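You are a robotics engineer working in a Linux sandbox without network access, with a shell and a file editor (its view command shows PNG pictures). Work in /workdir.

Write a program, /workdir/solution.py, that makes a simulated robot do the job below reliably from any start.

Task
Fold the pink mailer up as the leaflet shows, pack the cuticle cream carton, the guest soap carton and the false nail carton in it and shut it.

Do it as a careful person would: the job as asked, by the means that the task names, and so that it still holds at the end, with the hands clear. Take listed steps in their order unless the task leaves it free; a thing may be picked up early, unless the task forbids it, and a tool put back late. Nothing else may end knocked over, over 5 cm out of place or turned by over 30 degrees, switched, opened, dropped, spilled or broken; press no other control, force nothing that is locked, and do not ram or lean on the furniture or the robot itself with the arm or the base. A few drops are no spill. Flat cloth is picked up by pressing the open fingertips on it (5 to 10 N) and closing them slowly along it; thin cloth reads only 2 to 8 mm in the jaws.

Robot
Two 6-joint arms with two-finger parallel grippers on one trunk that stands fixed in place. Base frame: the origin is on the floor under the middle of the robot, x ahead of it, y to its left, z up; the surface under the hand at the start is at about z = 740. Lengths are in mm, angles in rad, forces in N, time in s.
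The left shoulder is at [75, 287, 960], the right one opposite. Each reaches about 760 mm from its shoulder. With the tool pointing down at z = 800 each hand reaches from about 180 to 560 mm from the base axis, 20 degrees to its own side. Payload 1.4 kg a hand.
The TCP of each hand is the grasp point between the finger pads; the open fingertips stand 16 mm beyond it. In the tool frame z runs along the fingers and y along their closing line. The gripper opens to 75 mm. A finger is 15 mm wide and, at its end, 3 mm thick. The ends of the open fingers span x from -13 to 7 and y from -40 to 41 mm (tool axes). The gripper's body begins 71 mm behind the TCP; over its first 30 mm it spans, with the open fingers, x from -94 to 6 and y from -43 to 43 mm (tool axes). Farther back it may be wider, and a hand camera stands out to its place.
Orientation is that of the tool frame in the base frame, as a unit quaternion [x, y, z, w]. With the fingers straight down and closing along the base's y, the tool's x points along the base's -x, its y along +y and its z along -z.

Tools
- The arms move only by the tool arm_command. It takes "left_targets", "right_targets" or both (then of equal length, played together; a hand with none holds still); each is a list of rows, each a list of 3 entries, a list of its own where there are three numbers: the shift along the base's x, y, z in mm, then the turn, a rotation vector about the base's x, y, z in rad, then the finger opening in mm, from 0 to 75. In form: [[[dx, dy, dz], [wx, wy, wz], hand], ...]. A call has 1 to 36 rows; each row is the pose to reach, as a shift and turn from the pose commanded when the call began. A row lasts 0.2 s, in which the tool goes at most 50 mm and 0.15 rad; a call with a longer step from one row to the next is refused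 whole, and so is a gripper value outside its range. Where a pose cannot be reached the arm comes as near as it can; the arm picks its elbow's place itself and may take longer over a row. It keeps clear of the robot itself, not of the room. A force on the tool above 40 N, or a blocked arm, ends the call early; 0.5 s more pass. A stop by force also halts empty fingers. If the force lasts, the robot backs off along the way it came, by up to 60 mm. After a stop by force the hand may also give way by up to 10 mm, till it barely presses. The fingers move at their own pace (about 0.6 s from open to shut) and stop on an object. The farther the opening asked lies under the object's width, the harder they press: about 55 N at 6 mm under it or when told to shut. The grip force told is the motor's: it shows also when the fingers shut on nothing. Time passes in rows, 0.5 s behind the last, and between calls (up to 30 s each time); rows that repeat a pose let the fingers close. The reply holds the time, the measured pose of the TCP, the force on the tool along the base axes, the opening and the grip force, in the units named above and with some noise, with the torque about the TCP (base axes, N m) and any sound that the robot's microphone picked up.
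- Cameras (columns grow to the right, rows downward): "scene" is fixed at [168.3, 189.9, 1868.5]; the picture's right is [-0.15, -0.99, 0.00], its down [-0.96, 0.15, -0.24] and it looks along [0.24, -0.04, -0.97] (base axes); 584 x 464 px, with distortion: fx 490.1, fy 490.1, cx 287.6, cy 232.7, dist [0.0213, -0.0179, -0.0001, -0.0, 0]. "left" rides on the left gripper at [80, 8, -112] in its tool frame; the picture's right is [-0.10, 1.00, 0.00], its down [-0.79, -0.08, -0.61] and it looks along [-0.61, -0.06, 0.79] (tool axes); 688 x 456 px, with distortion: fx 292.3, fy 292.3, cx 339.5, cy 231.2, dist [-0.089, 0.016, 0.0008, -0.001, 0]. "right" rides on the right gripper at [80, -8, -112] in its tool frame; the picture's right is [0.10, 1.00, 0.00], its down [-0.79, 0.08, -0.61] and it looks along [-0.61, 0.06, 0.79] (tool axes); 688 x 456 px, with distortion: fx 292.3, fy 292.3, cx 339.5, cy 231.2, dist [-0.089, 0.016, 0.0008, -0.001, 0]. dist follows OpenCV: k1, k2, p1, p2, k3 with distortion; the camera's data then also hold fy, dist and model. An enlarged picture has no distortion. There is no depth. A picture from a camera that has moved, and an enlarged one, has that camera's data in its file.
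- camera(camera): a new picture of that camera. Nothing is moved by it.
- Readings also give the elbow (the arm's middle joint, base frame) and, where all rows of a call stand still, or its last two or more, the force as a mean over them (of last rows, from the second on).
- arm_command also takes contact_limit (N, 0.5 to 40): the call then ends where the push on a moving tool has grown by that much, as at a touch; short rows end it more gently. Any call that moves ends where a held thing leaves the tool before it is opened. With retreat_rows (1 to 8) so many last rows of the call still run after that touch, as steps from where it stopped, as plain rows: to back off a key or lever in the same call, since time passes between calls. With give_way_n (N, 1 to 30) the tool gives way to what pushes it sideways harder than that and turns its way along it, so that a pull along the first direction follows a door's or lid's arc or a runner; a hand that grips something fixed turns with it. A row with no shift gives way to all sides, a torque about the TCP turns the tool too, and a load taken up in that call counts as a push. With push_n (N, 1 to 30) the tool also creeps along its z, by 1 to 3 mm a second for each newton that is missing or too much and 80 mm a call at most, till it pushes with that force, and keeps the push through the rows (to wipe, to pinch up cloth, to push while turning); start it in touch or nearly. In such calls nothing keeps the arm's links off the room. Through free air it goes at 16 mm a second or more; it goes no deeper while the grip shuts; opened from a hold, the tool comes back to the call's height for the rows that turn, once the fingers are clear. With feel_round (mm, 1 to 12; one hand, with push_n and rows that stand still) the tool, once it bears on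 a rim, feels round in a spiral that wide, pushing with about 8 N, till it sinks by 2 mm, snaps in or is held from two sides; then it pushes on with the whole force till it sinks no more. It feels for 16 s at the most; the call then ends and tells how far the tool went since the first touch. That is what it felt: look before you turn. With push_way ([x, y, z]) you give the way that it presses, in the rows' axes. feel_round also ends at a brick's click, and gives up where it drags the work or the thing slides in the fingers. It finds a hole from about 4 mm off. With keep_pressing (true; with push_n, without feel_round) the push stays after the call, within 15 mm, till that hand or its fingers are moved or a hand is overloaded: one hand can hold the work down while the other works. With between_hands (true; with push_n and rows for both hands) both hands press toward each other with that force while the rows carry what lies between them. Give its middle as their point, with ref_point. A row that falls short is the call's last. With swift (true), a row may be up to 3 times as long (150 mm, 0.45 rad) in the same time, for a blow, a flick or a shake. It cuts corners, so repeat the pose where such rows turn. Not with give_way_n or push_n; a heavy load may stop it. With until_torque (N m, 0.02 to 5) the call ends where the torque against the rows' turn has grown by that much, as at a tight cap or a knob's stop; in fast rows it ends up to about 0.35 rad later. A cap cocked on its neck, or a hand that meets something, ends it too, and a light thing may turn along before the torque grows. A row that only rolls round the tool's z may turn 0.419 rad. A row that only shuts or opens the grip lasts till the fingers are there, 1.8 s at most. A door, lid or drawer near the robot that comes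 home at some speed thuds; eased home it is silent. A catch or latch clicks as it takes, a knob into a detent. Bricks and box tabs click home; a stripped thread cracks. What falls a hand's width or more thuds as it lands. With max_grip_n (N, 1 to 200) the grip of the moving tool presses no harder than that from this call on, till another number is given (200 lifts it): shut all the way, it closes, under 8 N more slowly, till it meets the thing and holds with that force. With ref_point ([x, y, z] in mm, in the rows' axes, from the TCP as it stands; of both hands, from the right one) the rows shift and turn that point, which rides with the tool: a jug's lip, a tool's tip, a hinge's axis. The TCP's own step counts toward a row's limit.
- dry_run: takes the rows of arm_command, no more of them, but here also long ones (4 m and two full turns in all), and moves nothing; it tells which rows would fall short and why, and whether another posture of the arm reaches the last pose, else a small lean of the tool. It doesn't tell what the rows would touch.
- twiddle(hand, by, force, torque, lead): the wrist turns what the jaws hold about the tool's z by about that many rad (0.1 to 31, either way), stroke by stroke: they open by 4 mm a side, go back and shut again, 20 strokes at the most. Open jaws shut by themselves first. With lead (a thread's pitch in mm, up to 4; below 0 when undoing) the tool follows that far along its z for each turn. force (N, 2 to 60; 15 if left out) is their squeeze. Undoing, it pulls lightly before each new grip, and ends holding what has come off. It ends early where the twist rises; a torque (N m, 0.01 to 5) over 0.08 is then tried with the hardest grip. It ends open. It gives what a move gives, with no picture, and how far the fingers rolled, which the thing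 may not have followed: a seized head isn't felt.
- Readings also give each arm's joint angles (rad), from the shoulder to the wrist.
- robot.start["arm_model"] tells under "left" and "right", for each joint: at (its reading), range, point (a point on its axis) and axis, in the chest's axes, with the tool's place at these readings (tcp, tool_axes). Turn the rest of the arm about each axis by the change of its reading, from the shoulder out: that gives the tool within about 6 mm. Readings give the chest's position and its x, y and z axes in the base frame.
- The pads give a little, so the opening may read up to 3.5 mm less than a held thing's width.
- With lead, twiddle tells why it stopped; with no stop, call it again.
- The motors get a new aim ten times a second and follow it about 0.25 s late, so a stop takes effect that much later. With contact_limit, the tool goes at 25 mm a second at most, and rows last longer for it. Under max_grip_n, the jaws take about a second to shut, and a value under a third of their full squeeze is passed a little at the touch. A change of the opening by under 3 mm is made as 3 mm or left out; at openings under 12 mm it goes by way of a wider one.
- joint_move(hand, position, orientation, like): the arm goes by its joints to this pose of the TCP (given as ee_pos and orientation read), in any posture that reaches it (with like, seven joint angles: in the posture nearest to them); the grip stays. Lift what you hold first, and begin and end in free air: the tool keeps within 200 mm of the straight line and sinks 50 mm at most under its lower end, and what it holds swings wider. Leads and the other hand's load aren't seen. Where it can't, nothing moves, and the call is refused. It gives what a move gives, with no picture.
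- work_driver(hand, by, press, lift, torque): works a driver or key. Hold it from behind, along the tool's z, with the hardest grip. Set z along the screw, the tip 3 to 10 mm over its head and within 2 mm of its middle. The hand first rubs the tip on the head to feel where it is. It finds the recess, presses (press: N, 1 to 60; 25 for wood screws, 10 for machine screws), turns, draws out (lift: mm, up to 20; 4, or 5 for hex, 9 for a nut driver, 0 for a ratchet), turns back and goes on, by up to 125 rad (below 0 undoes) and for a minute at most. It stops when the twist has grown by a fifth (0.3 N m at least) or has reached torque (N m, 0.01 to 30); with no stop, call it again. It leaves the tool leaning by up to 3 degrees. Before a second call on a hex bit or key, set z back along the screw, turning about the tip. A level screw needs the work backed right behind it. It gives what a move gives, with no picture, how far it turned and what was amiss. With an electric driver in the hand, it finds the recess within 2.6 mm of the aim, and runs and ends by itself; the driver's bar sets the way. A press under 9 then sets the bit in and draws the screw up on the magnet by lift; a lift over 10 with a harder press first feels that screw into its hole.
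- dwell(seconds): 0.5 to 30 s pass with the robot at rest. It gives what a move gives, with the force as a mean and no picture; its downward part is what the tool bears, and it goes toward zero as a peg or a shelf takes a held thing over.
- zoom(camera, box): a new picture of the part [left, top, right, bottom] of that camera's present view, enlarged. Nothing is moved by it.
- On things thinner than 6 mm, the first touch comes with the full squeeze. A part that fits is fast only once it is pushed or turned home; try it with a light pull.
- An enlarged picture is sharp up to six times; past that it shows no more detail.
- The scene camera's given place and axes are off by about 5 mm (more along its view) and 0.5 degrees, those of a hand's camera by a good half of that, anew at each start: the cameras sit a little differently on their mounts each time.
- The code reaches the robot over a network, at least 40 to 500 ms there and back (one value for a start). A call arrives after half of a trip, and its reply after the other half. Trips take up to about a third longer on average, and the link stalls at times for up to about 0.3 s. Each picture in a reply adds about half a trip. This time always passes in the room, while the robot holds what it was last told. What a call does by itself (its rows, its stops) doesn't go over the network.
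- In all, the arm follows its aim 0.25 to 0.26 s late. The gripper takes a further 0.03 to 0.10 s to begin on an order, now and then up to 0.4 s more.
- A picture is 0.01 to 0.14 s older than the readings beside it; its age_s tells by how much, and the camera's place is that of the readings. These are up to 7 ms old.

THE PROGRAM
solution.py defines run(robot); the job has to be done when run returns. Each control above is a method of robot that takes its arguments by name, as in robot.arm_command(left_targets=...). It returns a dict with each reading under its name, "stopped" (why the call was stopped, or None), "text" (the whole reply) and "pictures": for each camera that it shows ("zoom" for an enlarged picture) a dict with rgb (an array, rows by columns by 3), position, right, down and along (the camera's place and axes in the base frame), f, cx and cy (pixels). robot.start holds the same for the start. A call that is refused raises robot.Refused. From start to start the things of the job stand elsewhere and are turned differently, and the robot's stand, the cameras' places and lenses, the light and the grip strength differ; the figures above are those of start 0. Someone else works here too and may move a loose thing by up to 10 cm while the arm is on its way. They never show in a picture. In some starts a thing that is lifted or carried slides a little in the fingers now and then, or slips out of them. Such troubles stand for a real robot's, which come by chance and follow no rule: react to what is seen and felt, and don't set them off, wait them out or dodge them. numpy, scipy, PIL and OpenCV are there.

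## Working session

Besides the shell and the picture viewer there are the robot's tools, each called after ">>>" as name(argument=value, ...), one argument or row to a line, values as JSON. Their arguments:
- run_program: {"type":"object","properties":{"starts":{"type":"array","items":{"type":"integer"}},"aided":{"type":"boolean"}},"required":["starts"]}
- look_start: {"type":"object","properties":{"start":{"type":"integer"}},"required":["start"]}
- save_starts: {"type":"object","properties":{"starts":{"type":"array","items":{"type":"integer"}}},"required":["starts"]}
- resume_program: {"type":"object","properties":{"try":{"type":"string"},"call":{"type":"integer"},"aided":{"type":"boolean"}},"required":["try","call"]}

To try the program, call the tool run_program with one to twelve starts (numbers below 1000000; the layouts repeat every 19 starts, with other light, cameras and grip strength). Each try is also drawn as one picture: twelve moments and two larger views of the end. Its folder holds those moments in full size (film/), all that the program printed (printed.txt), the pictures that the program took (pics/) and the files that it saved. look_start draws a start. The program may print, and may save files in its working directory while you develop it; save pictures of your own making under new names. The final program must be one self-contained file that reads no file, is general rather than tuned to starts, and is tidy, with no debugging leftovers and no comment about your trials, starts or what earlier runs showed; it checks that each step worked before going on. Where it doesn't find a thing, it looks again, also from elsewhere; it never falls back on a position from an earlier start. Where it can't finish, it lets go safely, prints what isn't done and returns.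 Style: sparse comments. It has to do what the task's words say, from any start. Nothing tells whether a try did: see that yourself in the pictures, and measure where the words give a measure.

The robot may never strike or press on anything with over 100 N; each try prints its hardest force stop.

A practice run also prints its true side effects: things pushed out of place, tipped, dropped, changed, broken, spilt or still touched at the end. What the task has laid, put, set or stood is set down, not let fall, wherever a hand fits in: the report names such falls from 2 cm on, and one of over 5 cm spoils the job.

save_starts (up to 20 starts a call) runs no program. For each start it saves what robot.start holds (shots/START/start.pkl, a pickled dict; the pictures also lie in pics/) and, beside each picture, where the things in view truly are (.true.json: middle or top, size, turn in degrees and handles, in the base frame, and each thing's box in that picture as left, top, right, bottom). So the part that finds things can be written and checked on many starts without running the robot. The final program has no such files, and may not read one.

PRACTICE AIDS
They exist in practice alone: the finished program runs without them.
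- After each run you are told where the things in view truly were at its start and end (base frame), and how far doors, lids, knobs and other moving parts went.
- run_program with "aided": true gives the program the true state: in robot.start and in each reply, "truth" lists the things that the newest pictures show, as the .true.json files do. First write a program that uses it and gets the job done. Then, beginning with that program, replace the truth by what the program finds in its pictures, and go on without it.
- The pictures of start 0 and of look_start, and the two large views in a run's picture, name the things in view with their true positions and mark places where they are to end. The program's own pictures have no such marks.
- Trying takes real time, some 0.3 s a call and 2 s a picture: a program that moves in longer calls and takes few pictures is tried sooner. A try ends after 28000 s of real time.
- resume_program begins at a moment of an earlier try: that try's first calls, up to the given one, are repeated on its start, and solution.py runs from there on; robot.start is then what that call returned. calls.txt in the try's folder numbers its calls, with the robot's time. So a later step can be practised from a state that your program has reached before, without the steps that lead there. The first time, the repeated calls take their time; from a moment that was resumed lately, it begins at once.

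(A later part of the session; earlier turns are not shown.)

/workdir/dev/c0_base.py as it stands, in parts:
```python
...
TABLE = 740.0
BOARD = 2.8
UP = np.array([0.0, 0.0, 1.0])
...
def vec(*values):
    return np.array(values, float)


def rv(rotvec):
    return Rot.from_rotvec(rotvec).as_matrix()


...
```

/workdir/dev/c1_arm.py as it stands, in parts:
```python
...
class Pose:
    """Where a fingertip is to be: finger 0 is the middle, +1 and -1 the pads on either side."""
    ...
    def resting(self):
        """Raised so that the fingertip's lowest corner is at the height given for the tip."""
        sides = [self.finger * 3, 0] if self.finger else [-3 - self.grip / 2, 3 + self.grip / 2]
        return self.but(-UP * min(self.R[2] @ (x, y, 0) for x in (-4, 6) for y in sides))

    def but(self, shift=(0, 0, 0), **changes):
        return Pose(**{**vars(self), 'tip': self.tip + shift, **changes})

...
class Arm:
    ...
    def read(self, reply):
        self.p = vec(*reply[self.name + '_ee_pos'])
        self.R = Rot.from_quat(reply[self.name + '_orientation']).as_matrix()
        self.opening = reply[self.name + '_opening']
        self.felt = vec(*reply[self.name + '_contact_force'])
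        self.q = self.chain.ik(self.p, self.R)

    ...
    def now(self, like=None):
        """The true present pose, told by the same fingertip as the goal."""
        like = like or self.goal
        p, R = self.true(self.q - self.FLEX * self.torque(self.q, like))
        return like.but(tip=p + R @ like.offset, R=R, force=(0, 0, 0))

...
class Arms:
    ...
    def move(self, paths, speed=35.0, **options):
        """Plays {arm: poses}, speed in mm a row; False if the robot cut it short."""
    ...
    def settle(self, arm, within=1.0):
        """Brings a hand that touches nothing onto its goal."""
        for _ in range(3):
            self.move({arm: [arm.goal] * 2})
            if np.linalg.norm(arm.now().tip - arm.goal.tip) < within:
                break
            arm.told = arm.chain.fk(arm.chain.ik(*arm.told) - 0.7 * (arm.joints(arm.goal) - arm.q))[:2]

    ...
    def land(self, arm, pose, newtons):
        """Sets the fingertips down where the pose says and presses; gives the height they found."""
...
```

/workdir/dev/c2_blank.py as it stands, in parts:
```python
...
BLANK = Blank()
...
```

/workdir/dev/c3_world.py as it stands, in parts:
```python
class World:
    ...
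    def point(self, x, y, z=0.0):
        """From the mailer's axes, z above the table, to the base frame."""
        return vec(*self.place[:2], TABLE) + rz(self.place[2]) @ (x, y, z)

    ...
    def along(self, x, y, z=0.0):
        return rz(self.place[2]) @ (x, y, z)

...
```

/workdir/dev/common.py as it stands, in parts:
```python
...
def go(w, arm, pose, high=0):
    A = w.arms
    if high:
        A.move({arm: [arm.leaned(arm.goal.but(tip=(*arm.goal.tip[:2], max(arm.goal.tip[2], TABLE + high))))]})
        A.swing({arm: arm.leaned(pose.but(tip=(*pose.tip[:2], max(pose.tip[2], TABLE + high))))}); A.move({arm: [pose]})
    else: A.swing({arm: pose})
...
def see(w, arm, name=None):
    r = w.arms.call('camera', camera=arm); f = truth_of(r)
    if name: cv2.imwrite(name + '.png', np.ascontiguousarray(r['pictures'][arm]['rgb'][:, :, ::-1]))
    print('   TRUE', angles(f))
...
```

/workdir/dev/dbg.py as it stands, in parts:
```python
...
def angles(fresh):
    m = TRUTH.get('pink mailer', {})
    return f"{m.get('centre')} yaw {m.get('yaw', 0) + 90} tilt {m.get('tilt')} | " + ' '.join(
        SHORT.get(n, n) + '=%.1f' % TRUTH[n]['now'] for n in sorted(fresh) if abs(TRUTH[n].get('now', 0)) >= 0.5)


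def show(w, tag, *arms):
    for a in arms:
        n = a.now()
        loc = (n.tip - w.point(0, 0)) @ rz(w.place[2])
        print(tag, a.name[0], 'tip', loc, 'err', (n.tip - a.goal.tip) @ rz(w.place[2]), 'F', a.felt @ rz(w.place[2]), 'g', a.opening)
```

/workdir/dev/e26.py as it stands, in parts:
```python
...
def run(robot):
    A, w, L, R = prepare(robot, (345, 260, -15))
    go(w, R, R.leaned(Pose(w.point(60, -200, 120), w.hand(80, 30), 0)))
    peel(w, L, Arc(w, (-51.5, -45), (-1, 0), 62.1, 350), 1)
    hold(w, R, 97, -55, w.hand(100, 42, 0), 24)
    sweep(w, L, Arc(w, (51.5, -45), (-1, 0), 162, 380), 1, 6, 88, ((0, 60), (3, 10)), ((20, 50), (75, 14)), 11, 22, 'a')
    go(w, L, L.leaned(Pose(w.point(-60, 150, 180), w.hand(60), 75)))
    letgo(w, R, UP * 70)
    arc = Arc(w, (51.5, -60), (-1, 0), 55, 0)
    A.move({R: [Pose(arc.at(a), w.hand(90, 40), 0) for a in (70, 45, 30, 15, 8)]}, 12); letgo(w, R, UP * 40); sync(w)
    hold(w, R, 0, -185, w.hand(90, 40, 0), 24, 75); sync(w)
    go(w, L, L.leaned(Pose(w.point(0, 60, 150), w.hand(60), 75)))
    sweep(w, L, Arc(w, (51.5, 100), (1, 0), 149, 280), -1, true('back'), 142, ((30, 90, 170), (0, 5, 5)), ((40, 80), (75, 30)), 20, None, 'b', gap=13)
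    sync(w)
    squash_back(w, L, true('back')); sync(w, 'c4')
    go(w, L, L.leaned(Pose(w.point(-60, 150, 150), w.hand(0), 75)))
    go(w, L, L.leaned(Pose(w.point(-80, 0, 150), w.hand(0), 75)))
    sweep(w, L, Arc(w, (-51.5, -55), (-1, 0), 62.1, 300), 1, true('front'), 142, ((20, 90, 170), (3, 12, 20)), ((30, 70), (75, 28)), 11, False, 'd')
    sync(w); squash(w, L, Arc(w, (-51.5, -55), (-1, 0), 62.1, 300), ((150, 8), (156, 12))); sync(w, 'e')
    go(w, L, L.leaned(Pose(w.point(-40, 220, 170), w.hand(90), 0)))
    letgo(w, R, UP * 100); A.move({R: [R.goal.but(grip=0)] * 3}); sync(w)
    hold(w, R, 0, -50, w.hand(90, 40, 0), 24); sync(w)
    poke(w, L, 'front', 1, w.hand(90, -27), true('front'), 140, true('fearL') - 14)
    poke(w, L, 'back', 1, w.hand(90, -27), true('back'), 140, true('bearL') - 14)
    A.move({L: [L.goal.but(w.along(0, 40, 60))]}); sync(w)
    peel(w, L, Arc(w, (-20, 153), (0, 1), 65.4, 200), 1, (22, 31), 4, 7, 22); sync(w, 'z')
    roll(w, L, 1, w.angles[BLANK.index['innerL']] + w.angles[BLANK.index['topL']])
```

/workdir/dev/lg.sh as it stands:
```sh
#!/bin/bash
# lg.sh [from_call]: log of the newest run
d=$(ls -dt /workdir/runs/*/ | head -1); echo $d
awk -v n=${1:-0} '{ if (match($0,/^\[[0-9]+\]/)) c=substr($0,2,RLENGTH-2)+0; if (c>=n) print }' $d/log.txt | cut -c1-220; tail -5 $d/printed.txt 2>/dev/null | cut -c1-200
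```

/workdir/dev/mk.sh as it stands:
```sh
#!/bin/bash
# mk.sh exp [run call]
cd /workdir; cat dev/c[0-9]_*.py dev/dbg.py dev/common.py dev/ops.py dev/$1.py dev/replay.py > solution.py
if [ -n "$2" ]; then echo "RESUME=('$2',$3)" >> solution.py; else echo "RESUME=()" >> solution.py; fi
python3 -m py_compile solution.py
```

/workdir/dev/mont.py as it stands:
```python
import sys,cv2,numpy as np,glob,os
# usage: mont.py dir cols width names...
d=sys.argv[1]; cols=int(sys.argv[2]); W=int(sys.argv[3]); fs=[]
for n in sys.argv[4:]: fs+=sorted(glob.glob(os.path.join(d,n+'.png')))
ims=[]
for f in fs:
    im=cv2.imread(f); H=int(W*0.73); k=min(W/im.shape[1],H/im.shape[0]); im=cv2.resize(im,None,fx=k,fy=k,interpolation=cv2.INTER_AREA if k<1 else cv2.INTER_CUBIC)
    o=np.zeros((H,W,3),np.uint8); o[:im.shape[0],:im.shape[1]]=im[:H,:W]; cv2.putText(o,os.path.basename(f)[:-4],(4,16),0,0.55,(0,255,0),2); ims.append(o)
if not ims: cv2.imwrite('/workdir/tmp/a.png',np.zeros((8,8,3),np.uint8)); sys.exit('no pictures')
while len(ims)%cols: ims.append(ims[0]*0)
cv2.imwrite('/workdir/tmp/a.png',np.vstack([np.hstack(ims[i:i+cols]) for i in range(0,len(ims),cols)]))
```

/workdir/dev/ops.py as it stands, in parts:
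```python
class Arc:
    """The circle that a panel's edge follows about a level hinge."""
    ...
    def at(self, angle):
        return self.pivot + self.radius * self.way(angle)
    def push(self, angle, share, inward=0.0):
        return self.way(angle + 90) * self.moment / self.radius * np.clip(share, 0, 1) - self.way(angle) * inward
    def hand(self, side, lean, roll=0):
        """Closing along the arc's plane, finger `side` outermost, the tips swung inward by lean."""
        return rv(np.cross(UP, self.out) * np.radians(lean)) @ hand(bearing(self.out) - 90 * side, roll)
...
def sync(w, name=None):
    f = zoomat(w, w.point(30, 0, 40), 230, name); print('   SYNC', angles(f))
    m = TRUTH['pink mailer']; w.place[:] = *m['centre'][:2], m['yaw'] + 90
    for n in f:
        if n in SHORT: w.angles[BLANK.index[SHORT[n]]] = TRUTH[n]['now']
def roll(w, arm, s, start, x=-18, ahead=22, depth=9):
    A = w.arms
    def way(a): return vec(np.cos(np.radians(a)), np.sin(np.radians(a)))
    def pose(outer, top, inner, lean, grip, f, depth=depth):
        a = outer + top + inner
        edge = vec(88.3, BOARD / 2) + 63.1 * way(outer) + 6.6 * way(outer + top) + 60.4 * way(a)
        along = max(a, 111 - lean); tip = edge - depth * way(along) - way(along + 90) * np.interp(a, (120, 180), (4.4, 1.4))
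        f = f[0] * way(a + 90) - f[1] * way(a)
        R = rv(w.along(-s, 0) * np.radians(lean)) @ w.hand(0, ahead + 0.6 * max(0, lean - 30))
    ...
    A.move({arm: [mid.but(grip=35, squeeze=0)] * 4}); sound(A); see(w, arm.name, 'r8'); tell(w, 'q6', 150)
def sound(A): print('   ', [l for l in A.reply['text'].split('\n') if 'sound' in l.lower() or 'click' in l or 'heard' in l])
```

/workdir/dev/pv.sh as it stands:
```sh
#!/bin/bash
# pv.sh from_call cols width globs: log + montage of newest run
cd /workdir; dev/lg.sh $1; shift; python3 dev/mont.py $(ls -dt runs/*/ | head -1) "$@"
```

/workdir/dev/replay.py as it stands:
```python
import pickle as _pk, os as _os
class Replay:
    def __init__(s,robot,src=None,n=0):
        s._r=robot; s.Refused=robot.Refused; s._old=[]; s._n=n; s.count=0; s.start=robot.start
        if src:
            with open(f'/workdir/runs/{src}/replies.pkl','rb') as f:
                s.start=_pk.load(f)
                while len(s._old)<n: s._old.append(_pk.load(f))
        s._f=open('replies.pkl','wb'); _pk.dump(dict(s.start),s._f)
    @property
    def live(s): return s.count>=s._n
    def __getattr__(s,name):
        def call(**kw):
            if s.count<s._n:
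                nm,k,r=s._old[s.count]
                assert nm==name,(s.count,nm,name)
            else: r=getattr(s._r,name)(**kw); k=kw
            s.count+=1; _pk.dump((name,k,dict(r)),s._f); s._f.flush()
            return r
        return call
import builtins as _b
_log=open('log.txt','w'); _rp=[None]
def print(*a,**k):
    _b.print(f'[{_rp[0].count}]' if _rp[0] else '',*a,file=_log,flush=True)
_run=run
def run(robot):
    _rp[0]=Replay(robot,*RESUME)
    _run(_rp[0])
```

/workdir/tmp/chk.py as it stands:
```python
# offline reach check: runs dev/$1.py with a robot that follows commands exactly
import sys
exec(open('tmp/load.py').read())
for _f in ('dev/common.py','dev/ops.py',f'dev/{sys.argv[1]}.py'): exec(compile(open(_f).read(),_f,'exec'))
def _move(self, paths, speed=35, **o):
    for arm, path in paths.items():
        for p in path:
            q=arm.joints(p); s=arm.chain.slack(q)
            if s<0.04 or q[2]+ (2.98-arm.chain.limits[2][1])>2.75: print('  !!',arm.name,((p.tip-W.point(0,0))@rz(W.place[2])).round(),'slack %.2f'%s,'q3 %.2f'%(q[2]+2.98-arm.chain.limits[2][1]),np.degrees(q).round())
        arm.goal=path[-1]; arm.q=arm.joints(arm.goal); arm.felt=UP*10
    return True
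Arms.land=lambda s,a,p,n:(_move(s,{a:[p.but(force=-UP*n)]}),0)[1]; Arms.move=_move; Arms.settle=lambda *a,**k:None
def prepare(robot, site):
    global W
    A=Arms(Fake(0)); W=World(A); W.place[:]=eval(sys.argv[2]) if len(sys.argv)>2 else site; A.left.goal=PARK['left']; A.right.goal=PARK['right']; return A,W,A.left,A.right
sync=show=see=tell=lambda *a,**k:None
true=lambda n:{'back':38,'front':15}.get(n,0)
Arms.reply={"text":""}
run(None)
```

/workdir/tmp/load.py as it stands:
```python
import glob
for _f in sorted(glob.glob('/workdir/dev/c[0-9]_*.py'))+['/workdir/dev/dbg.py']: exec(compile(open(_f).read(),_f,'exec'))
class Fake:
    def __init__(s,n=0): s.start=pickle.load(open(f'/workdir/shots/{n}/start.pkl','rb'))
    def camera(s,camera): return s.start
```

```bash
cd /workdir && dev/pv.sh 297 4 400 'p?' 'r?' q6 | sed 's/bearR=[-0-9.]*//; s/fearR=[-0-9.]*//'
```

```text
/workdir/runs/055_start0/
[302] raised l tip [-19.8  92.5 118.2] err [-1.8  4.9 -3.9] F [ 0.4  2.7 -1.2] g 0.0
[303]    TRUE [357.0, 266.0, 741.0] yaw -18.0 tilt 0 | back=81.7 front=80.4 bearL=73.6 fearL=75.3 wingL=0.7  
[305]    SYNC [357.0, 266.0, 741.0] yaw -18.0 tilt 0 | back=81.7 front=80.4 innerL=8.4 topL=-1.6  
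[306] CUT stopped in row 9 (left hand): the force on the tool passed its limit at 46 N (the readings are from after the stop); the commanded pose is now the measured one []
[308]    TRUE [357.0, 266.0, 741.0] yaw -18.0 tilt 0 | back=81.7 front=80.4 innerL=9.3 topL=-1.0  
[309] roll l tip [-20.5  78.6  82.8] err [-2.5 -7.  -4.2] F [0.8 6.4 1.3] g 0.0
[309]     []
[310]    TRUE [358.0, 266.0, 741.0] yaw -18.0 tilt 0 | back=77.3 front=77.2 bearL=103.4 fearL=103.3 innerL=19.7 outerL=93.1 topL=9.9  
[311] roll l tip [-21.3  61.9  74. ] err [-3.3 -7.9 -2.3] F [1.  0.3 4.7] g 38.0
[311]     []
[312]    TRUE [357.0, 266.0, 741.0] yaw -18.0 tilt 0 | back=77.3 front=77.2 bearL=89.5 fearL=89.5 innerL=35.0 outerL=89.9 topL=48.2  
[313] roll l tip [-21.   63.5  52.3] err [-3.  -1.4 -5.7] F [0.8 4.6 5.9] g 27.4
[313]     []
[314]    TRUE [357.0, 266.0, 741.0] yaw -18.0 tilt 0 | back=77.4 front=77.3 bearL=91.2 fearL=91.2 innerL=66.3 outerL=88.8 topL=71.1  
[315] CUT stopped in row 3 (left hand): the held thing left the tool; the commanded pose is now the measured one []
[316] roll l tip [-21.4  62.9  40.2] err [-3.4 -2.  -3.8] F [ 2.6  2.  -2.8] g 25.8
[316]     []
[317]    TRUE [357.0, 266.0, 743.0] yaw -18.0 tilt 1 | back=77.5 front=77.4 bearL=89.1 fearL=89.0 innerL=85.3 outerL=88.5 topL=66.6   outerR=0.8
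[318] CUT stopped in row 3 (left hand): the held thing left the tool; the commanded pose is now the measured one []
[319] roll l tip [-24.4  67.5  25.2] err [-6.4 -5.  -1.8] F [-2.4 -0.4  0.1] g 17.1
[319]     []
[320]    TRUE [354.0, 264.0, 741.0] yaw -18.0 tilt 0 | back=77.8 front=77.7 bearL=89.3 fearL=89.3 innerL=107.2 outerL=89.5 topL=61.8  
[321] roll l tip [-21.6  76.3  15.1] err [-3.6 -5.2  1.1] F [-1.6 -1.  11.2] g 12.5
[321]     []
[322]    TRUE [354.0, 264.0, 741.0] yaw -18.0 tilt 0 | back=78.2 front=78.2 bearL=90.0 fearL=90.0 innerL=113.5 outerL=90.0 topL=62.0  
[323] pinch l tip [-19.9  83.6  14.2] err [-1.9 -1.4  0.2] F [0.3 0.2 0.2] g 8.4
[323]     []
[324]    TRUE [356.0, 266.0, 742.0] yaw -18.0 tilt 0 | back=78.7 front=78.6 bearL=89.8 fearL=89.8 innerL=118.6 outerL=90.3 topL=61.0  
[325]     []
[326]    TRUE [358.0, 278.0, 741.0] yaw -20.0 tilt 0 | back=78.9 front=78.7 bearL=89.1 fearL=89.1 innerL=101.2 outerL=88.7 topL=52.8  
[327]    TRUE [358.0, 278.0, 741.0] yaw -20.0 tilt 0 | back=78.9 front=78.7 bearL=89.1 fearL=89.1 innerL=101.2 outerL=88.7 topL=52.8  
```

View /workdir/tmp/a.png

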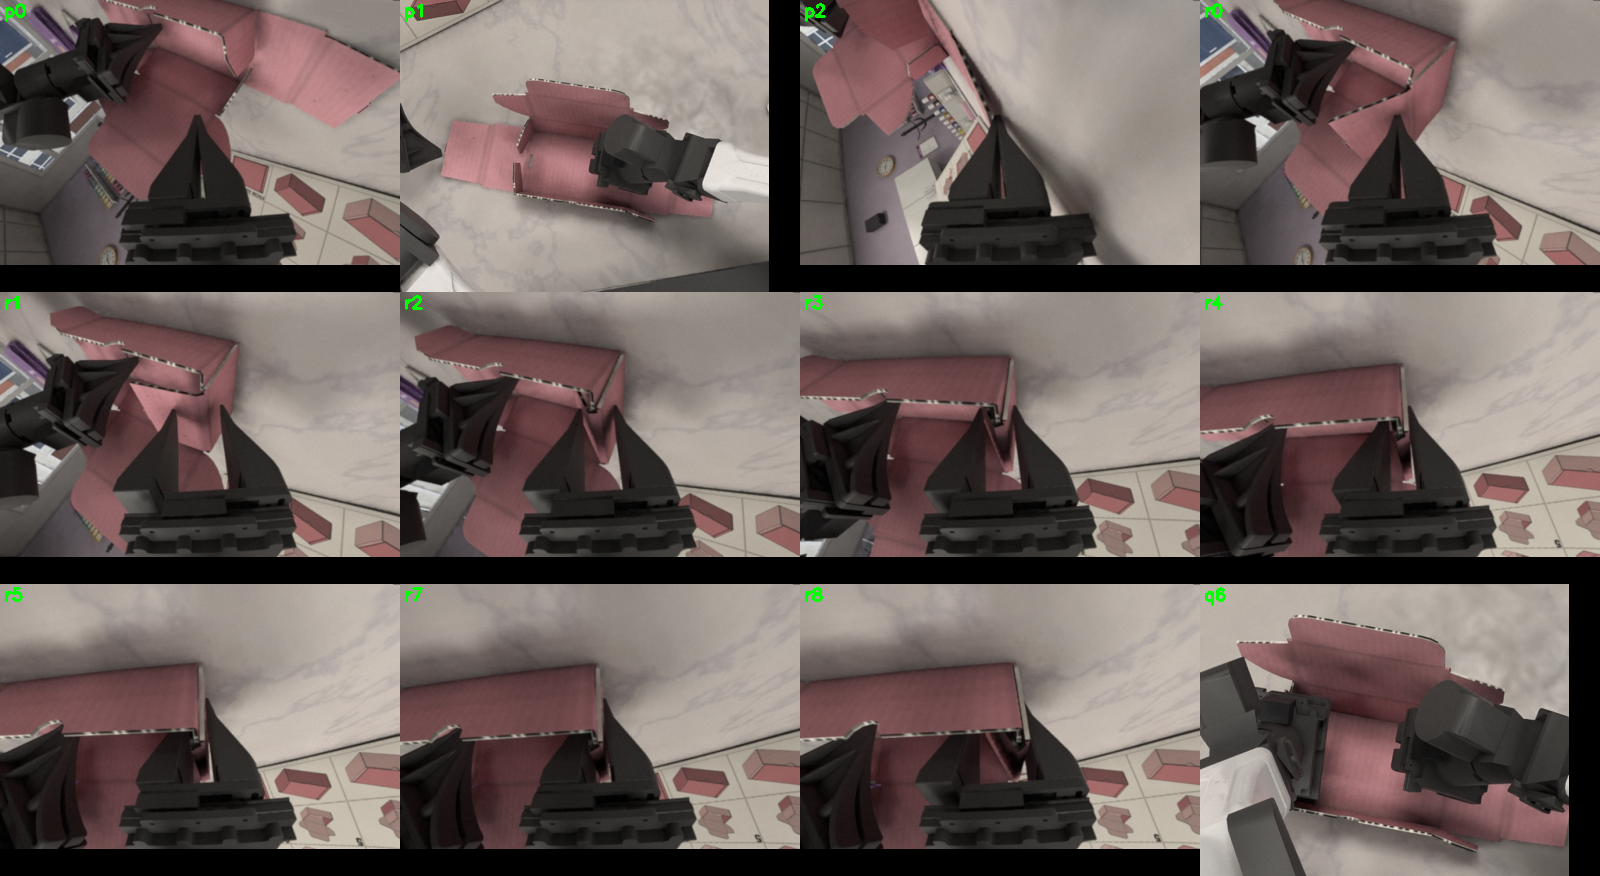

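```bash
cd /workdir && python3 - <<'E'
s=open('dev/ops.py').read()
i=s.index('def roll(');j=s.index('def sound')
s=s[:i]+'''def raise_side(w, arm, s, start, x=-18, ahead=22):
    A = w.arms; arc = Arc(w, (x, s * 88.3), (0, s), 129.6, 150); a0 = start * 60.4 / 130
    def pose(a, share):
        lean = np.interp(a, (0, 70), (32, 20))
        tip = arc.at(a) - 7 * arc.way(max(90 - lean, a)) - arc.way(a + 90) * BOARD / 2
        return Pose(tip, arc.hand(s, lean, ahead + 0.6 * max(0, lean - 25)), np.interp(a, (20, 60), (50, 28)), s, arc.push(a, share, np.interp(a, (15, 45), (2.5, 0))))
    on = pose(a0, 0).but(force=(0, 0, 0)); on.tip[2] = TABLE; on = on.resting().but(arc.out * 10)
    go(w, arm, on.but(UP * 40)); h = A.land(arm, on, 4); print('land', h); low = arm.goal.tip[2] + 1
    A.move({arm: [on.but(tip=(*on.tip[:2], low))]}); A.settle(arm)
    first = pose(a0, 0); first.tip[2] = low; dz = UP * (low - on.tip[2] - 1)
    A.move({arm: [first] * 3}, 5); show(w, 'in', arm); see(w, arm.name, 'p0')
    A.move({arm: [pose(a, min(1, a / 15)).but(dz) for a in np.linspace(a0 + 2, 92, 16)]}, 9); show(w, 'raised', arm); see(w, arm.name, 'p1')
    A.move({arm: [pose(a, max(0, a - 40) / 50).but(force=arc.push(a, max(0, a - 40) / 50)) for a in np.linspace(92, 30, 6)]}, 15)
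    A.move({arm: [arm.goal.but(arc.out * 25 - UP * 10, grip=50), arm.goal.but(arc.out * 30 + UP * 40, grip=50), arm.goal.but(arc.out * 40 + UP * 40, grip=0)]}); sync(w, 'p2')
def roll(w, arm, s, x=-18, ahead=22, r=10):
    A = w.arms
    def way(a): return vec(np.cos(np.radians(a)), np.sin(np.radians(a)))
    def hand_(lean): return rv(w.along(-s, 0) * np.radians(lean)) @ w.hand(0, ahead + 0.6 * max(0, lean - 30))
    def pose(outer, top, inner, lean, grip, f, r=r):
        a = outer + top + inner
        tip = vec(88.3, BOARD / 2) + 63.1 * way(outer) + 6.6 * way(outer + top) + r * way(a) - way(a + 90) * np.interp(a, (120, 180), (4.4, 1.4))
        f = f[0] * way(a + 90) + f[1] * way(a)
        return Pose(w.point(x, s * tip[0], tip[1]), hand_(lean), grip, -s, w.along(0, s * f[0], f[1]))
    def astride(z, grip, lean=0, down=0, inward=0):
        return Pose(w.point(x, s * (90 - grip * np.cos(np.radians(lean))), z), hand_(lean), grip, -s, w.along(0, -s * inward, -down))
    o0, t0, i0 = (w.angles[BLANK.index[n + 'LR'[s < 0]]] for n in ('outer', 'top', 'inner'))
    A.move({arm: [pose(o0 - 12, t0, i0, 55, 0, (0, 0), 62), pose(o0 - 12, t0, i0, 55, 0, (0, 0))]}, 15); A.settle(arm); see(w, arm.name, 'p3')
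    i1 = i0 + 12
    parts = [[pose(o, t0 + 6 * k, i0 + 6 * k, 55 - 15 * k, 0, (3.5 * k, 0)) for o, k in zip(np.linspace(o0, 90, 8), np.linspace(0, 1, 8))],
             [pose(90, t, i1, 30, g, (f, 1)) for t, g, f in ((10, 0, 7), (15, 15, 8), (20, 28, 9), (30, 28, 9), (45, 28, 10))],
             [pose(90, t, i1, 28, 28, (11, 3)) for t in (55, 65, 75)], [pose(90, t, i1, 24, 28, (11, 6)) for t in (85, 95)],
             [astride(56, 20, 20, 12, 3), astride(52, 20, 14, 10, 3), astride(46, 20, 8, 7, 2)], [astride(38, 20, 3, 4, 1), astride(28, 20, 0, 3)],
             [astride(z, g, 0, 2).but(squeeze=q) for z, g, q in ((24, 16, 0), (22, 12, 0), (20, 10, 0), (18, 10, 0), (16, 10, 0), (14, 10, 0))]]
    for i, part in enumerate(parts):
        ok = A.move({arm: part}, 7, max_grip_n=25); show(w, 'roll', arm); sound(A); see(w, arm.name, 'r%d' % i)
        if not ok: return
    mid = arm.goal.but(tip=w.point(x, s * 85, 12), finger=0, force=(0, 0, 0), squeeze=0)
    A.move({arm: [mid.but(grip=0)] * 7}, max_grip_n=20); show(w, 'pinch', arm); sound(A); see(w, arm.name, 'r7')
    A.move({arm: [mid.but(grip=35, squeeze=0)] * 4}); sound(A); see(w, arm.name, 'r8')
'''+s[j:]
open('dev/ops.py','w').write(s)
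s=open('dev/e26.py').read()
s=s.replace("    roll(w, L, 1, w.angles[BLANK.index['innerL']] + w.angles[BLANK.index['topL']])","    raise_side(w, L, 1, w.angles[BLANK.index['innerL']] + w.angles[BLANK.index['topL']]); roll(w, L, 1)")
open('dev/e26.py','w').write(s)
s=open('tmp/chk.py').read()
s=s.replace("{'back':38,'front':15}","{'back':68,'front':15}").replace("run(None)","_r=roll\ndef roll(w,a,s,*k,**kk):\n    w.angles[BLANK.index['outer'+'LR'[s<0]]]=40; w.angles[BLANK.index['inner'+'LR'[s<0]]]=8; _r(w,a,s,*k,**kk)\nsound=sync\nrun(None)")
open('tmp/chk.py','w').write(s)
E
python3 tmp/chk.py e26 '(357,266,-18)' 2>&1 | tail; dev/mk.sh e26 054_start0 296
cat > dev/lg.sh <<'E'
#!/bin/bash
# lg.sh [from_call]: log of the newest run; TRUE/SYNC lines show only what changed
d=$(ls -dt /workdir/runs/*/ | head -1); echo $d
python3 - "$d" "${1:-0}" <<'P'
import sys,re
last={};pose=None
for l in open(sys.argv[1]+'log.txt'):
    m=re.match(r'\[(\d+)\]',l); c=int(m[1]) if m else 0; l=re.sub(r' +',' ',l.rstrip())
    if '|' in l and ('TRUE' in l or 'SYNC' in l):
        a,b=l.split('|'); p=a.split(' ',2)[2]; out=[]
        for k,v in re.findall(r'(\S+)=(\S+)',b):
            if abs(float(v)-last.get(k,0))>=0.8: out.append(f'{k}={float(v):.0f}'); last[k]=float(v)
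        l=f'[{c}]   '+(p.replace('.0','') if p!=pose else '')+' '.join(out); pose=p
        if l.endswith('   '): continue
    if l.endswith('[]'): l=l[:-2]
    if c>=int(sys.argv[2]) and len(l)>7: print(l[:220])
P
tail -3 $d/printed.txt 2>/dev/null | cut -c1-200
E
```

```text
land 0
  !! left [-66. -55.  50.] slack 0.23 q3 2.75 [ -3. -17.  70. -73.  -5.  76.]
  !! left [-66. -55.  50.] slack 0.23 q3 2.75 [ -3. -17.  70. -73.  -5.  76.]
  !! left [ 71. 151.  54.] slack 0.04 q3 0.75 [ 25.  61. -45.   3. -20.  44.]
  !! left [ 25. 178.  82.] slack -0.01 q3 0.84 [ 31.  55. -39.   5. -17.  38.]
land 0
land 0
  !! left [-18. 203.  67.] slack 0.00 q3 1.06 [ 46.  57. -27.   5. -56. -63.]
```

>>> resume_program(
  try="054_start0",
  call=296,
  aided=true,
)

```text
start 0: the program ran to its end; ended at 533 s after 39 calls; force stops 1, the hardest at 44 N; side effects: gift is still touched; gift left roll is still touched; gift left inner is still touched; picture: runs/056_start0/film.png
truly, at the start (base frame, mm): pink mailer middle [381.0, 204.0, 741.0], turned -89.0 degrees; cuticle cream carton middle [433.0, -132.0, 753.0], turned 134.0 degrees; pink mailer top [385.0, 204.0, 743.0], turned -89.0 degrees; guest soap carton middle [389.0, -173.0, 752.0], turned 134.0 degrees; false nail carton middle [344.0, -216.0, 752.0], turned 134.0 degrees; gift tray middle [389.0, -173.0, 746.0], turned 134.0 degrees; pink mailer right front ear middle [301.0, 95.0, 741.0], turned to -0.0 degrees (shut 90.0, open 0.0); pink mailer right inner wall middle [384.0, 15.0, 741.0], turned to -0.0 degrees (shut 90.0, open 0.0); pink mailer front wall middle [299.0, 202.0, 741.0], turned to 0.0 degrees (shut 90.0, open 0.0); pink mailer right outer wall middle [383.0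, 84.0, 741.0], turned to -0.0 degrees (shut 90.0, open 0.0); pink mailer right wall top middle [383.0, 49.0, 741.0], turned to -0.0 degrees (shut 90.0, open 0.0); pink mailer right back ear middle [464.0, 97.0, 741.0], turned to 0.0 degrees (shut 90.0, open 0.0); pink mailer left front ear middle [298.0, 310.0, 741.0], turned to -0.0 degrees (shut 90.0, open 0.0); pink mailer back wall middle [464.0, 205.0, 741.0], turned to -0.0 degrees (shut 90.0, open 0.0); pink mailer left outer wall middle [379.0, 324.0, 741.0], turned to -0.0 degrees (shut 90.0, open 0.0); pink mailer left wall top middle [379.0, 358.0, 741.0], turned to -0.0 degrees (shut 90.0, open 0.0)
truly, at the end (base frame, mm): pink mailer middle [359.0, 264.0, 741.0], turned -107.0 degrees; cuticle cream carton middle [433.0, -132.0, 753.0], turned 134.0 degrees; pink mailer top [363.0, 263.0, 743.0], turned -107.0 degrees; guest soap carton middle [389.0, -173.0, 752.0], turned 134.0 degrees; false nail carton middle [344.0, -216.0, 752.0], turned 134.0 degrees; pink mailer left outer wall middle [382.0, 341.0, 772.0], turned to 104.9 degrees (shut 90.0, open 0.0); pink mailer left front ear middle [331.0, 344.0, 775.0], turned to 136.1 degrees (shut 90.0, open 0.0); pink mailer right outer wall middle [325.0, 149.0, 742.0], turned to 0.1 degrees (shut 90.0, open 0.0); pink mailer left wall top middle [380.0, 332.0, 806.0], turned to 9.9 degrees (shut 90.0, open 0.0); pink mailer right back ear middle [394.0, 142.0, 767.0], turned to -15.5 degrees (shut 90.0, open 0.0); pink mailer right front ear middle [263.0, 181.0, 767.0], turned to -12.7 degrees (shut 90.0, open 0.0); pink mailer back wall middle [420.0, 246.0, 771.0], turned to 68.3 degrees (shut 90.0, open 0.0); pink mailer front wall middle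 [297.0, 283.0, 770.0], turned to 64.7 degrees (shut 90.0, open 0.0); pink mailer right wall top middle [315.0, 116.0, 742.0], turned to -0.2 degrees (shut 90.0, open 0.0); pink mailer left back ear middle [427.0, 313.0, 774.0], turned to 145.3 degrees (shut 90.0, open 0.0); pink mailer left inner wall middle [373.0, 311.0, 831.0], turned to 17.3 degrees (shut 90.0, open 0.0)
truly, parts that move: pink mailer right front ear turns from 90 (shut) to 0 (open) degrees: -0 at the start, -12.7 to -0 on the way, -12.7 at the end; pink mailer right inner wall turns from 90 (shut) to 0 (open) degrees: -0 at the start, -0 to 0.2 on the way, 0.2 at the end; pink mailer front wall turns from 90 (shut) to 0 (open) degrees: 0 at the start, 0 to 80.4 on the way, 64.7 at the end; pink mailer right outer wall turns from 90 (shut) to 0 (open) degrees: -0 at the start, -0 to 0.2 on the way, 0.1 at the end; pink mailer right wall top turns from 90 (shut) to 0 (open) degrees: -0 at the start, -0.2 to -0 on the way, -0.2 at the end; pink mailer right back ear turns from 90 (shut) to 0 (open) degrees: 0 at the start, -23.6 to 0 on the way, -15.5 at the end; pink mailer left front ear turns from 90 (shut) to 0 (open) degrees: -0 at the start, -0 to 148.3 on the way, 136.1 at the end; pink mailer back wall turns from 90 (shut) to 0 (open) degrees: -0 at the start, -0 to 81.7 on the way, 68.3 at the end
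```

```bash
cd /workdir && dev/pv.sh 297 4 400 'p?' 'r?'
```

```text
/workdir/runs/056_start0/
[305] land 2.817428716334007
[310] in l tip [-18.2 208.2 8.7] err [-0.2 -5.9 1. ] F [ 1.2 4.4 -2. ] g 50.9
[311]   innerL=13 outerL=1 topL=1
[312] raised l tip [-17.7 81.5 127.7] err [ 0.3 -4. 0.9] F [1.9 4.1 0.3] g 27.4
[313]   back=77 front=77 fearL=86 innerL=23 outerL=78 topL=9
[316]   innerL=12 topL=0
[321]   fearL=75 outerL=32
[322] roll l tip [-31. 92. 45.3] err [-13. 4.5 -36.7] F [ 1.4 5.6 -0.8] g 0.0
[323]   [358, 266, 741] yaw -18 tilt 0 back=76 front=76 bearL=88 fearL=88 innerL=13 outerL=86 topL=1
[324] roll l tip [-33.6 89.4 33.1] err [-15.6 14.2 -42. ] F [0.6 2.5 3.9] g 28.1
[325]   [357, 266, 741] yaw -18 tilt 0 bearL=90 fearL=90 outerL=90
[326] roll l tip [-36.9 91.3 17. ] err [-18.9 19.5 -49.1] F [-0.1 1.6 1.6] g 28.1
[327]   bearL=89 fearL=89 outerL=88
[328] roll l tip [-38.6 95.1 10.7] err [-20.6 22.8 -49.6] F [-0.7 1.8 -0.3] g 28.1
[329]   outerL=90
[330] roll l tip [-37.4 92.7 8. ] err [-19.4 22.5 -38. ] F [-3.9 10.6 5.9] g 19.4
[331]   [358, 265, 741] yaw -18 tilt 0 back=73 front=71 bearL=151 fearL=144 outerL=102 topL=10 bearR=-22
[332] roll l tip [-29.3 106.7 -0.9] err [-11.3 36.7 -28.9] F [-7.9 11. 27.8] g 18.6
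[333]   [359, 264, 741] yaw -17 tilt 0 back=69 front=67 bearL=154 fearL=148 outerL=106 topL=12 bearR=-16
[334] CUT stopped in row 4 (left hand): the force on the tool passed its limit at 44 N (the readings are from after the stop); the commanded pose is now the measured one 
[334] roll l tip [-30.2 112.4 0.8] err [-0.3 -0.1 -0.2] F [-3.8 -2.3 18.8] g 12.2
[335]   front=65 bearL=145 fearL=136 innerL=17 outerL=105 topL=10
```

```bash
cd /workdir && python3 - <<'E'
s=open('dev/ops.py').read()
s=s.replace("""    o0, t0, i0 = (w.angles[BLANK.index[n + 'LR'[s < 0]]] for n in ('outer', 'top', 'inner'))
    A.move({arm: [pose(o0 - 12, t0, i0, 55, 0, (0, 0), 62), pose(o0 - 12, t0, i0, 55, 0, (0, 0))]}, 15)""","""    o0, t0, i0 = 32, 0, 12
    A.move({arm: [pose(o0 - 12, t0, i0, 50, 0, (0, 0), 62), pose(o0 - 10, t0, i0, 55, 0, (0, 0))]}, 15)""")
open('dev/ops.py','w').write(s)
s=open('dev/c1_arm.py').read()
s=s.replace("if np.linalg.norm(arm.now().tip - arm.goal.tip) < within:","if not within < np.linalg.norm(arm.now().tip - arm.goal.tip) < 9:")
open('dev/c1_arm.py','w').write(s)
E
python3 tmp/chk.py e26 '(357,266,-18)' 2>&1 | tail -3; dev/mk.sh e26 056_start0 316
```

```text
  !! left [ 25. 178.  82.] slack -0.01 q3 0.84 [ 31.  55. -39.   5. -17.  38.]
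land 0
land 0
```

>>> resume_program(
  try="056_start0",
  call=316,
  aided=true,
)

```text
start 0: the program crashed; ended at 507 s after 0 calls; force stops 0; side effects: gift is still touched; picture: runs/057_start0/film.png
truly, at the start (base frame, mm): pink mailer middle [381.0, 204.0, 741.0], turned -89.0 degrees; cuticle cream carton middle [433.0, -132.0, 753.0], turned 134.0 degrees; pink mailer top [385.0, 204.0, 743.0], turned -89.0 degrees; guest soap carton middle [389.0, -173.0, 752.0], turned 134.0 degrees; false nail carton middle [344.0, -216.0, 752.0], turned 134.0 degrees; gift tray middle [389.0, -173.0, 746.0], turned 134.0 degrees; pink mailer right front ear middle [301.0, 95.0, 741.0], turned to -0.0 degrees (shut 90.0, open 0.0); pink mailer right inner wall middle [384.0, 15.0, 741.0], turned to -0.0 degrees (shut 90.0, open 0.0); pink mailer front wall middle [299.0, 202.0, 741.0], turned to 0.0 degrees (shut 90.0, open 0.0); pink mailer right outer wall middle [383.0, 84.0, 741.0], turned to -0.0 degrees (shut 90.0, open 0.0); pink mailer right wall top middle [383.0, 49.0, 741.0], turned to -0.0 degrees (shut 90.0, open 0.0); pink mailer right back ear middle [464.0, 97.0, 741.0], turned to 0.0 degrees (shut 90.0, open 0.0); pink mailer left front ear middle [298.0, 310.0, 741.0], turned to -0.0 degrees (shut 90.0, open 0.0); pink mailer back wall middle [464.0, 205.0, 741.0], turned to -0.0 degrees (shut 90.0, open 0.0); pink mailer left outer wall middle [379.0, 324.0, 741.0], turned to -0.0 degrees (shut 90.0, open 0.0); pink mailer left wall top middle [379.0, 358.0, 741.0], turned to -0.0 degrees (shut 90.0, open 0.0)
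truly, at the end (base frame, mm): pink mailer middle [357.0, 266.0, 741.0], turned -108.0 degrees; cuticle cream carton middle [433.0, -132.0, 753.0], turned 134.0 degrees; pink mailer top [361.0, 265.0, 743.0], turned -108.0 degrees; guest soap carton middle [389.0, -173.0, 752.0], turned 134.0 degrees; false nail carton middle [344.0, -216.0, 752.0], turned 134.0 degrees; pink mailer right outer wall middle [321.0, 152.0, 742.0], turned to 0.0 degrees (shut 90.0, open 0.0); pink mailer right front ear middle [265.0, 183.0, 770.0], turned to -12.7 degrees (shut 90.0, open 0.0); pink mailer right back ear middle [389.0, 145.0, 769.0], turned to -23.6 degrees (shut 90.0, open 0.0); pink mailer back wall middle [413.0, 248.0, 772.0], turned to 77.4 degrees (shut 90.0, open 0.0); pink mailer front wall middle [302.0, 284.0, 772.0], turned to 77.3 degrees (shut 90.0, open 0.0); pink mailer right wall top middle [310.0, 119.0, 742.0], turned to -0.2 degrees (shut 90.0, open 0.0); pink mailer left inner wall middle [409.0, 427.0, 800.0], turned to 11.7 degrees (shut 90.0, open 0.0); pink mailer right lid wing middle [398.0, 148.0, 852.0], turned to 0.1 degrees (shut 90.0, open 0.0); pink mailer right inner wall middle [300.0, 86.0, 742.0], turned to 0.2 degrees (shut 90.0, open 0.0); pink mailer left wall top middle [402.0, 404.0, 777.0], turned to 0.5 degrees (shut 90.0, open 0.0); pink mailer lid middle [429.0, 243.0, 852.0], turned to 1.0 degrees (shut 90.0, open 0.0)
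truly, parts that move: pink mailer right front ear turns from 90 (shut) to 0 (open) degrees: -0 at the start, -12.7 to -0 on the way, -12.7 at the end; pink mailer right inner wall turns from 90 (shut) to 0 (open) degrees: -0 at the start, -0 to 0.2 on the way, 0.2 at the end; pink mailer front wall turns from 90 (shut) to 0 (open) degrees: 0 at the start, 0 to 80.4 on the way, 77.3 at the end; pink mailer right outer wall turns from 90 (shut) to 0 (open) degrees: -0 at the start, -0 to -0 on the way, 0 at the end; pink mailer right wall top turns from 90 (shut) to 0 (open) degrees: -0 at the start, -0.2 to -0 on the way, -0.2 at the end; pink mailer right back ear turns from 90 (shut) to 0 (open) degrees: 0 at the start, -23.6 to 0 on the way, -23.6 at the end; pink mailer left front ear turns from 90 (shut) to 0 (open) degrees: -0 at the start, -0 to 85.8 on the way, 75.3 at the end; pink mailer back wall turns from 90 (shut) to 0 (open) degrees: -0 at the start, -0 to 81.7 on the way, 77.4 at the end
Traceback (most recent call last):
  File "solution.py", line 953, in run
    _run(_rp[0])
    ~~~~^^^^^^^^
  File "solution.py", line 920, in run
    hold(w, R, 0, -50, w.hand(90, 40, 0), 24); sync(w)
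    ~~~~^^^^^^^^^^^^^^^^^^^^^^^^^^^^^^^^^^^^^
  File "solution.py", line 780, in hold
    go(w, arm, pose.but(UP * 45)); h = A.land(arm, pose, newtons); show(w, 'hold %.1f' % h, arm)
                                       ~~~~~~^^^^^^^^^^^^^^^^^^^^
  File "solution.py", line 316, in land
    raise Failed(f'the {arm.name} hand finds nothing to press on')
<run_path>.Failed: the right hand finds nothing to press on
```

```bash
cd /workdir && dev/pv.sh 317 4 400 'p3' 'r?'
```

```text
/workdir/runs/057_start0/
  File "solution.py", line 316, in land
    raise Failed(f'the {arm.name} hand finds nothing to press on')
<run_path>.Failed: the right hand finds nothing to press onno pictures
```

```bash
cd /workdir && cat tmp/load.py; cat > tmp/rp.py <<'E'
import sys,pickle,os
os.chdir('/workdir/tmp')
src=open('/workdir/solution.py').read().replace("if not within < np.linalg.norm(arm.now().tip - arm.goal.tip) < 9:","_b.print(_rp[0].count,arm.name,arm.now().tip - arm.goal.tip)\n            if np.linalg.norm(arm.now().tip - arm.goal.tip) < within:")
exec(src)
class X:
    Refused=Exception; start=None
    def __getattr__(s,n): sys.exit()
run(X())
E
python3 tmp/rp.py | awk '{printf "%s | ", $0} END {print ""}'
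```

```text
import glob
for _f in sorted(glob.glob('/workdir/dev/c[0-9]_*.py'))+['/workdir/dev/dbg.py']: exec(compile(open(_f).read(),_f,'exec'))
class Fake:
    def __init__(s,n=0): s.start=pickle.load(open(f'/workdir/shots/{n}/start.pkl','rb'))
    def camera(s,camera): return s.start
30 left [-0.4  1.3 -1.2] | 31 left [-2.4  0.7 -2.4] | 32 left [-1.1  0.4 -0.3] | 42 left [2.5 0.7 6.1] | 43 left [-0.   0.3  2.5] | 44 left [-0.5  0.1 -1.2] | 54 left [-1.7 -2.7 -0.8] | 55 left [ 1.4 -2.1 -1.3] | 56 left [ 0.6 -0.6 -0.4] | 67 left [ 0.4  1.3 -2.9] | 68 left [-0.   1.4 -2.4] | 69 left [-2.3  0.7 -0.3] | 82 left [ 0.2 -1.6  3. ] | 83 left [ 0.2 -1.1  1.5] | 84 left [-0.2  0.1  0.1] | 114 left [-1.3  1.4 -1.7] | 115 left [2.4 0.2 0.2] | 116 left [1.2 1.  0.1] | 132 right [0.1 0.6 0.5] | 144 left [-7.2  2.4  0.8] | 145 left [-2.9 -0.7  0.9] | 146 left [-1.3 -1.4  0. ] | 165 right [-4.7 -6.6 -3.7] | 166 right [-0.8 -2.7 -0.5] | 167 right [-1.1 -0.8 -0.2] | 180 left [-1.6 -1.3  2.7] | 181 left [-2.8 -1.1 -4.5] | 182 left [-1.5 -0.3 -3.2] | 217 left [-2.6  0.2  0.2] | 218 left [-1.8  0.2 -0. ] | 219 left [-1.3  0.2  0.1] | 241 right [-7.6 -3.4 -3.7] | 242 right [-2.6 -2.3 -2.2] | 243 right [-1.2 -0.2 -0.7] | 256 left [-5.7 -1.3 -1.7] | 257 left [-2.2  0.4 -0.7] | 258 left [-0.5  0.4 -0.3] | 267 left [ 1.7  1.5 -2.7] | 268 left [ 1.6  1.6 -1.6] | 269 left [ 2.   0.2 -0.3] | 280 left [-4.4 -3.   2.7] | 281 left [-2.2 -0.3  0.1] | 282 left [ 0.1  0.7 -0.4] | 299 left [-1.2 -2.1 -0. ] | 300 left [-1.  -1.1 -1.9] | 301 left [-1.4 -1.4 -2.4] | 307 left [-0.4  0.9  0.5] | 308 left [-0.8  0.8  0.9] | 309 left [0.3 0.8 1.4] | 
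```

```bash
cd /workdir && sed -i 's/arm.goal.tip) < 9:/arm.goal.tip) < 15:/' dev/c1_arm.py && dev/mk.sh e26 056_start0 316
```

```text
(no output)
```

>>> resume_program(
  try="056_start0",
  call=316,
  aided=true,
)

```text
start 0: the program ran to its end; ended at 544 s after 24 calls; force stops 0; side effects: gift is still touched; gift left inner is still touched; picture: runs/058_start0/film.png
truly, at the start (base frame, mm): pink mailer middle [381.0, 204.0, 741.0], turned -89.0 degrees; cuticle cream carton middle [433.0, -132.0, 753.0], turned 134.0 degrees; pink mailer top [385.0, 204.0, 743.0], turned -89.0 degrees; guest soap carton middle [389.0, -173.0, 752.0], turned 134.0 degrees; false nail carton middle [344.0, -216.0, 752.0], turned 134.0 degrees; gift tray middle [389.0, -173.0, 746.0], turned 134.0 degrees; pink mailer right front ear middle [301.0, 95.0, 741.0], turned to -0.0 degrees (shut 90.0, open 0.0); pink mailer right inner wall middle [384.0, 15.0, 741.0], turned to -0.0 degrees (shut 90.0, open 0.0); pink mailer front wall middle [299.0, 202.0, 741.0], turned to 0.0 degrees (shut 90.0, open 0.0); pink mailer right outer wall middle [383.0, 84.0, 741.0], turned to -0.0 degrees (shut 90.0, open 0.0); pink mailer right wall top middle [383.0, 49.0, 741.0], turned to -0.0 degrees (shut 90.0, open 0.0); pink mailer right back ear middle [464.0, 97.0, 741.0], turned to 0.0 degrees (shut 90.0, open 0.0); pink mailer left front ear middle [298.0, 310.0, 741.0], turned to -0.0 degrees (shut 90.0, open 0.0); pink mailer back wall middle [464.0, 205.0, 741.0], turned to -0.0 degrees (shut 90.0, open 0.0); pink mailer left outer wall middle [379.0, 324.0, 741.0], turned to -0.0 degrees (shut 90.0, open 0.0); pink mailer left wall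 top middle [379.0, 358.0, 741.0], turned to -0.0 degrees (shut 90.0, open 0.0)
truly, at the end (base frame, mm): pink mailer middle [359.0, 275.0, 741.0], turned -109.0 degrees; cuticle cream carton middle [433.0, -132.0, 753.0], turned 134.0 degrees; pink mailer top [363.0, 274.0, 743.0], turned -109.0 degrees; guest soap carton middle [389.0, -173.0, 752.0], turned 134.0 degrees; false nail carton middle [344.0, -216.0, 752.0], turned 134.0 degrees; pink mailer left front ear middle [354.0, 367.0, 776.0], turned to 89.2 degrees (shut 90.0, open 0.0); pink mailer left inner wall middle [383.0, 342.0, 781.0], turned to 106.5 degrees (shut 90.0, open 0.0); pink mailer left outer wall middle [388.0, 359.0, 773.0], turned to 89.0 degrees (shut 90.0, open 0.0); pink mailer left wall top middle [388.0, 357.0, 807.0], turned to 49.2 degrees (shut 90.0, open 0.0); pink mailer right outer wall middle [320.0, 162.0, 742.0], turned to 0.0 degrees (shut 90.0, open 0.0); pink mailer left back ear middle [421.0, 344.0, 776.0], turned to 89.2 degrees (shut 90.0, open 0.0); pink mailer right back ear middle [387.0, 154.0, 769.0], turned to -23.6 degrees (shut 90.0, open 0.0); pink mailer right front ear middle [265.0, 195.0, 770.0], turned to -12.7 degrees (shut 90.0, open 0.0); pink mailer front wall middle [304.0, 294.0, 772.0], turned to 77.9 degrees (shut 90.0, open 0.0); pink mailer right wall top middle [308.0, 129.0, 742.0], turned to -0.2 degrees (shut 90.0, open 0.0); pink mailer back wall middle [414.0, 256.0, 772.0], turned to 78.1 degrees (shut 90.0, open 0.0)
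truly, parts that move: pink mailer right front ear turns from 90 (shut) to 0 (open) degrees: -0 at the start, -12.7 to -0 on the way, -12.7 at the end; pink mailer right inner wall turns from 90 (shut) to 0 (open) degrees: -0 at the start, -0 to 0.2 on the way, 0.2 at the end; pink mailer front wall turns from 90 (shut) to 0 (open) degrees: 0 at the start, 0 to 77.9 on the way, 77.9 at the end; pink mailer right outer wall turns from 90 (shut) to 0 (open) degrees: -0 at the start, -0 to -0 on the way, 0 at the end; pink mailer right wall top turns from 90 (shut) to 0 (open) degrees: -0 at the start, -0.2 to -0 on the way, -0.2 at the end; pink mailer right back ear turns from 90 (shut) to 0 (open) degrees: 0 at the start, -23.6 to 0 on the way, -23.6 at the end; pink mailer left front ear turns from 90 (shut) to 0 (open) degrees: -0 at the start, -0 to 96.8 on the way, 89.2 at the end; pink mailer back wall turns from 90 (shut) to 0 (open) degrees: -0 at the start, -0 to 78.1 on the way, 78.1 at the end
```

```bash
cd /workdir && dev/pv.sh 317 4 400 'p3' 'r?'
```

```text
/workdir/runs/058_start0/
[320]   fearL=75 outerL=32
[321] roll l tip [-19. 84.2 83.5] err [-1. -3.3 1.5] F [ 1. 4.5 -0.9] g 0.0
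[322]   back=76 front=76 bearL=91 fearL=91 innerL=16 outerL=90 topL=6
[323] roll l tip [-20. 65.6 78.8] err [-2. -9.5 3.7] F [2.7 1.7 5.3] g 27.7
[324]   bearL=93 fearL=93 innerL=30 topL=40
[325] roll l tip [-20. 71.5 64.9] err [-2. -0.4 -1.2] F [-0. -0.6 7.9] g 27.7
[326]   bearL=88 fearL=88 innerL=39 outerL=85 topL=72
[327] roll l tip [-21. 72.4 57.2] err [-3. 0.1 -3.1] F [ 0.3 -4.2 5. ] g 28.1
[328]   innerL=74 outerL=87 topL=62
[329] CUT stopped in row 4 (left hand): the held thing left the tool; the commanded pose is now the measured one 
[330] roll l tip [-21.5 69.1 45.6] err [-3.5 -1.1 -0.4] F [0.8 4.3 5.8] g 18.6
[331]   bearL=89 fearL=89 innerL=95 outerL=89
[332] roll l tip [-19.1 68.9 30. ] err [-1.1 -1.1 2. ] F [-2.5 0.9 9.1] g 19.0
[333]   [358, 266, 741] yaw -18 tilt 0 innerL=107 topL=59
[334] CUT stopped in row 6 (left hand): the held thing left the tool; the commanded pose is now the measured one 
[335] roll l tip [-17.2 79. 16.1] err [ 0.8 -1. 2.1] F [-3.5 -1.6 16.9] g 8.4
[336]   back=77 front=77 innerL=121 outerL=90
[337] pinch l tip [-17.3 83.6 15.3] err [ 0.7 -1.4 3.3] F [-7.9 -1.8 22.2] g 8.7
[338]   [358, 266, 742] yaw -18 tilt 0 bearL=90 topL=58
[340]   [359, 275, 741] yaw -19 tilt 0 innerL=106 outerL=89 topL=49
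```

```bash
cd /workdir && python3 - <<'E'
import cv2,numpy as np
ims=[]
for n in ('r1','r2','r3','r4','r5','r7'):
    im=cv2.imread(f'runs/058_start0/{n}.png'); c=im[130:290,260:440]
    c=cv2.resize(c,None,fx=2.9,fy=2.9,interpolation=cv2.INTER_CUBIC); c=np.clip((c/255.)**0.6*255,0,255).astype(np.uint8); cv2.putText(c,n,(4,16),0,0.6,(0,255,0),2); ims.append(c)
cv2.imwrite('tmp/a.png',np.vstack([np.hstack(ims[:3]),np.hstack(ims[3:])]))
E
```

```text
(no output)
```

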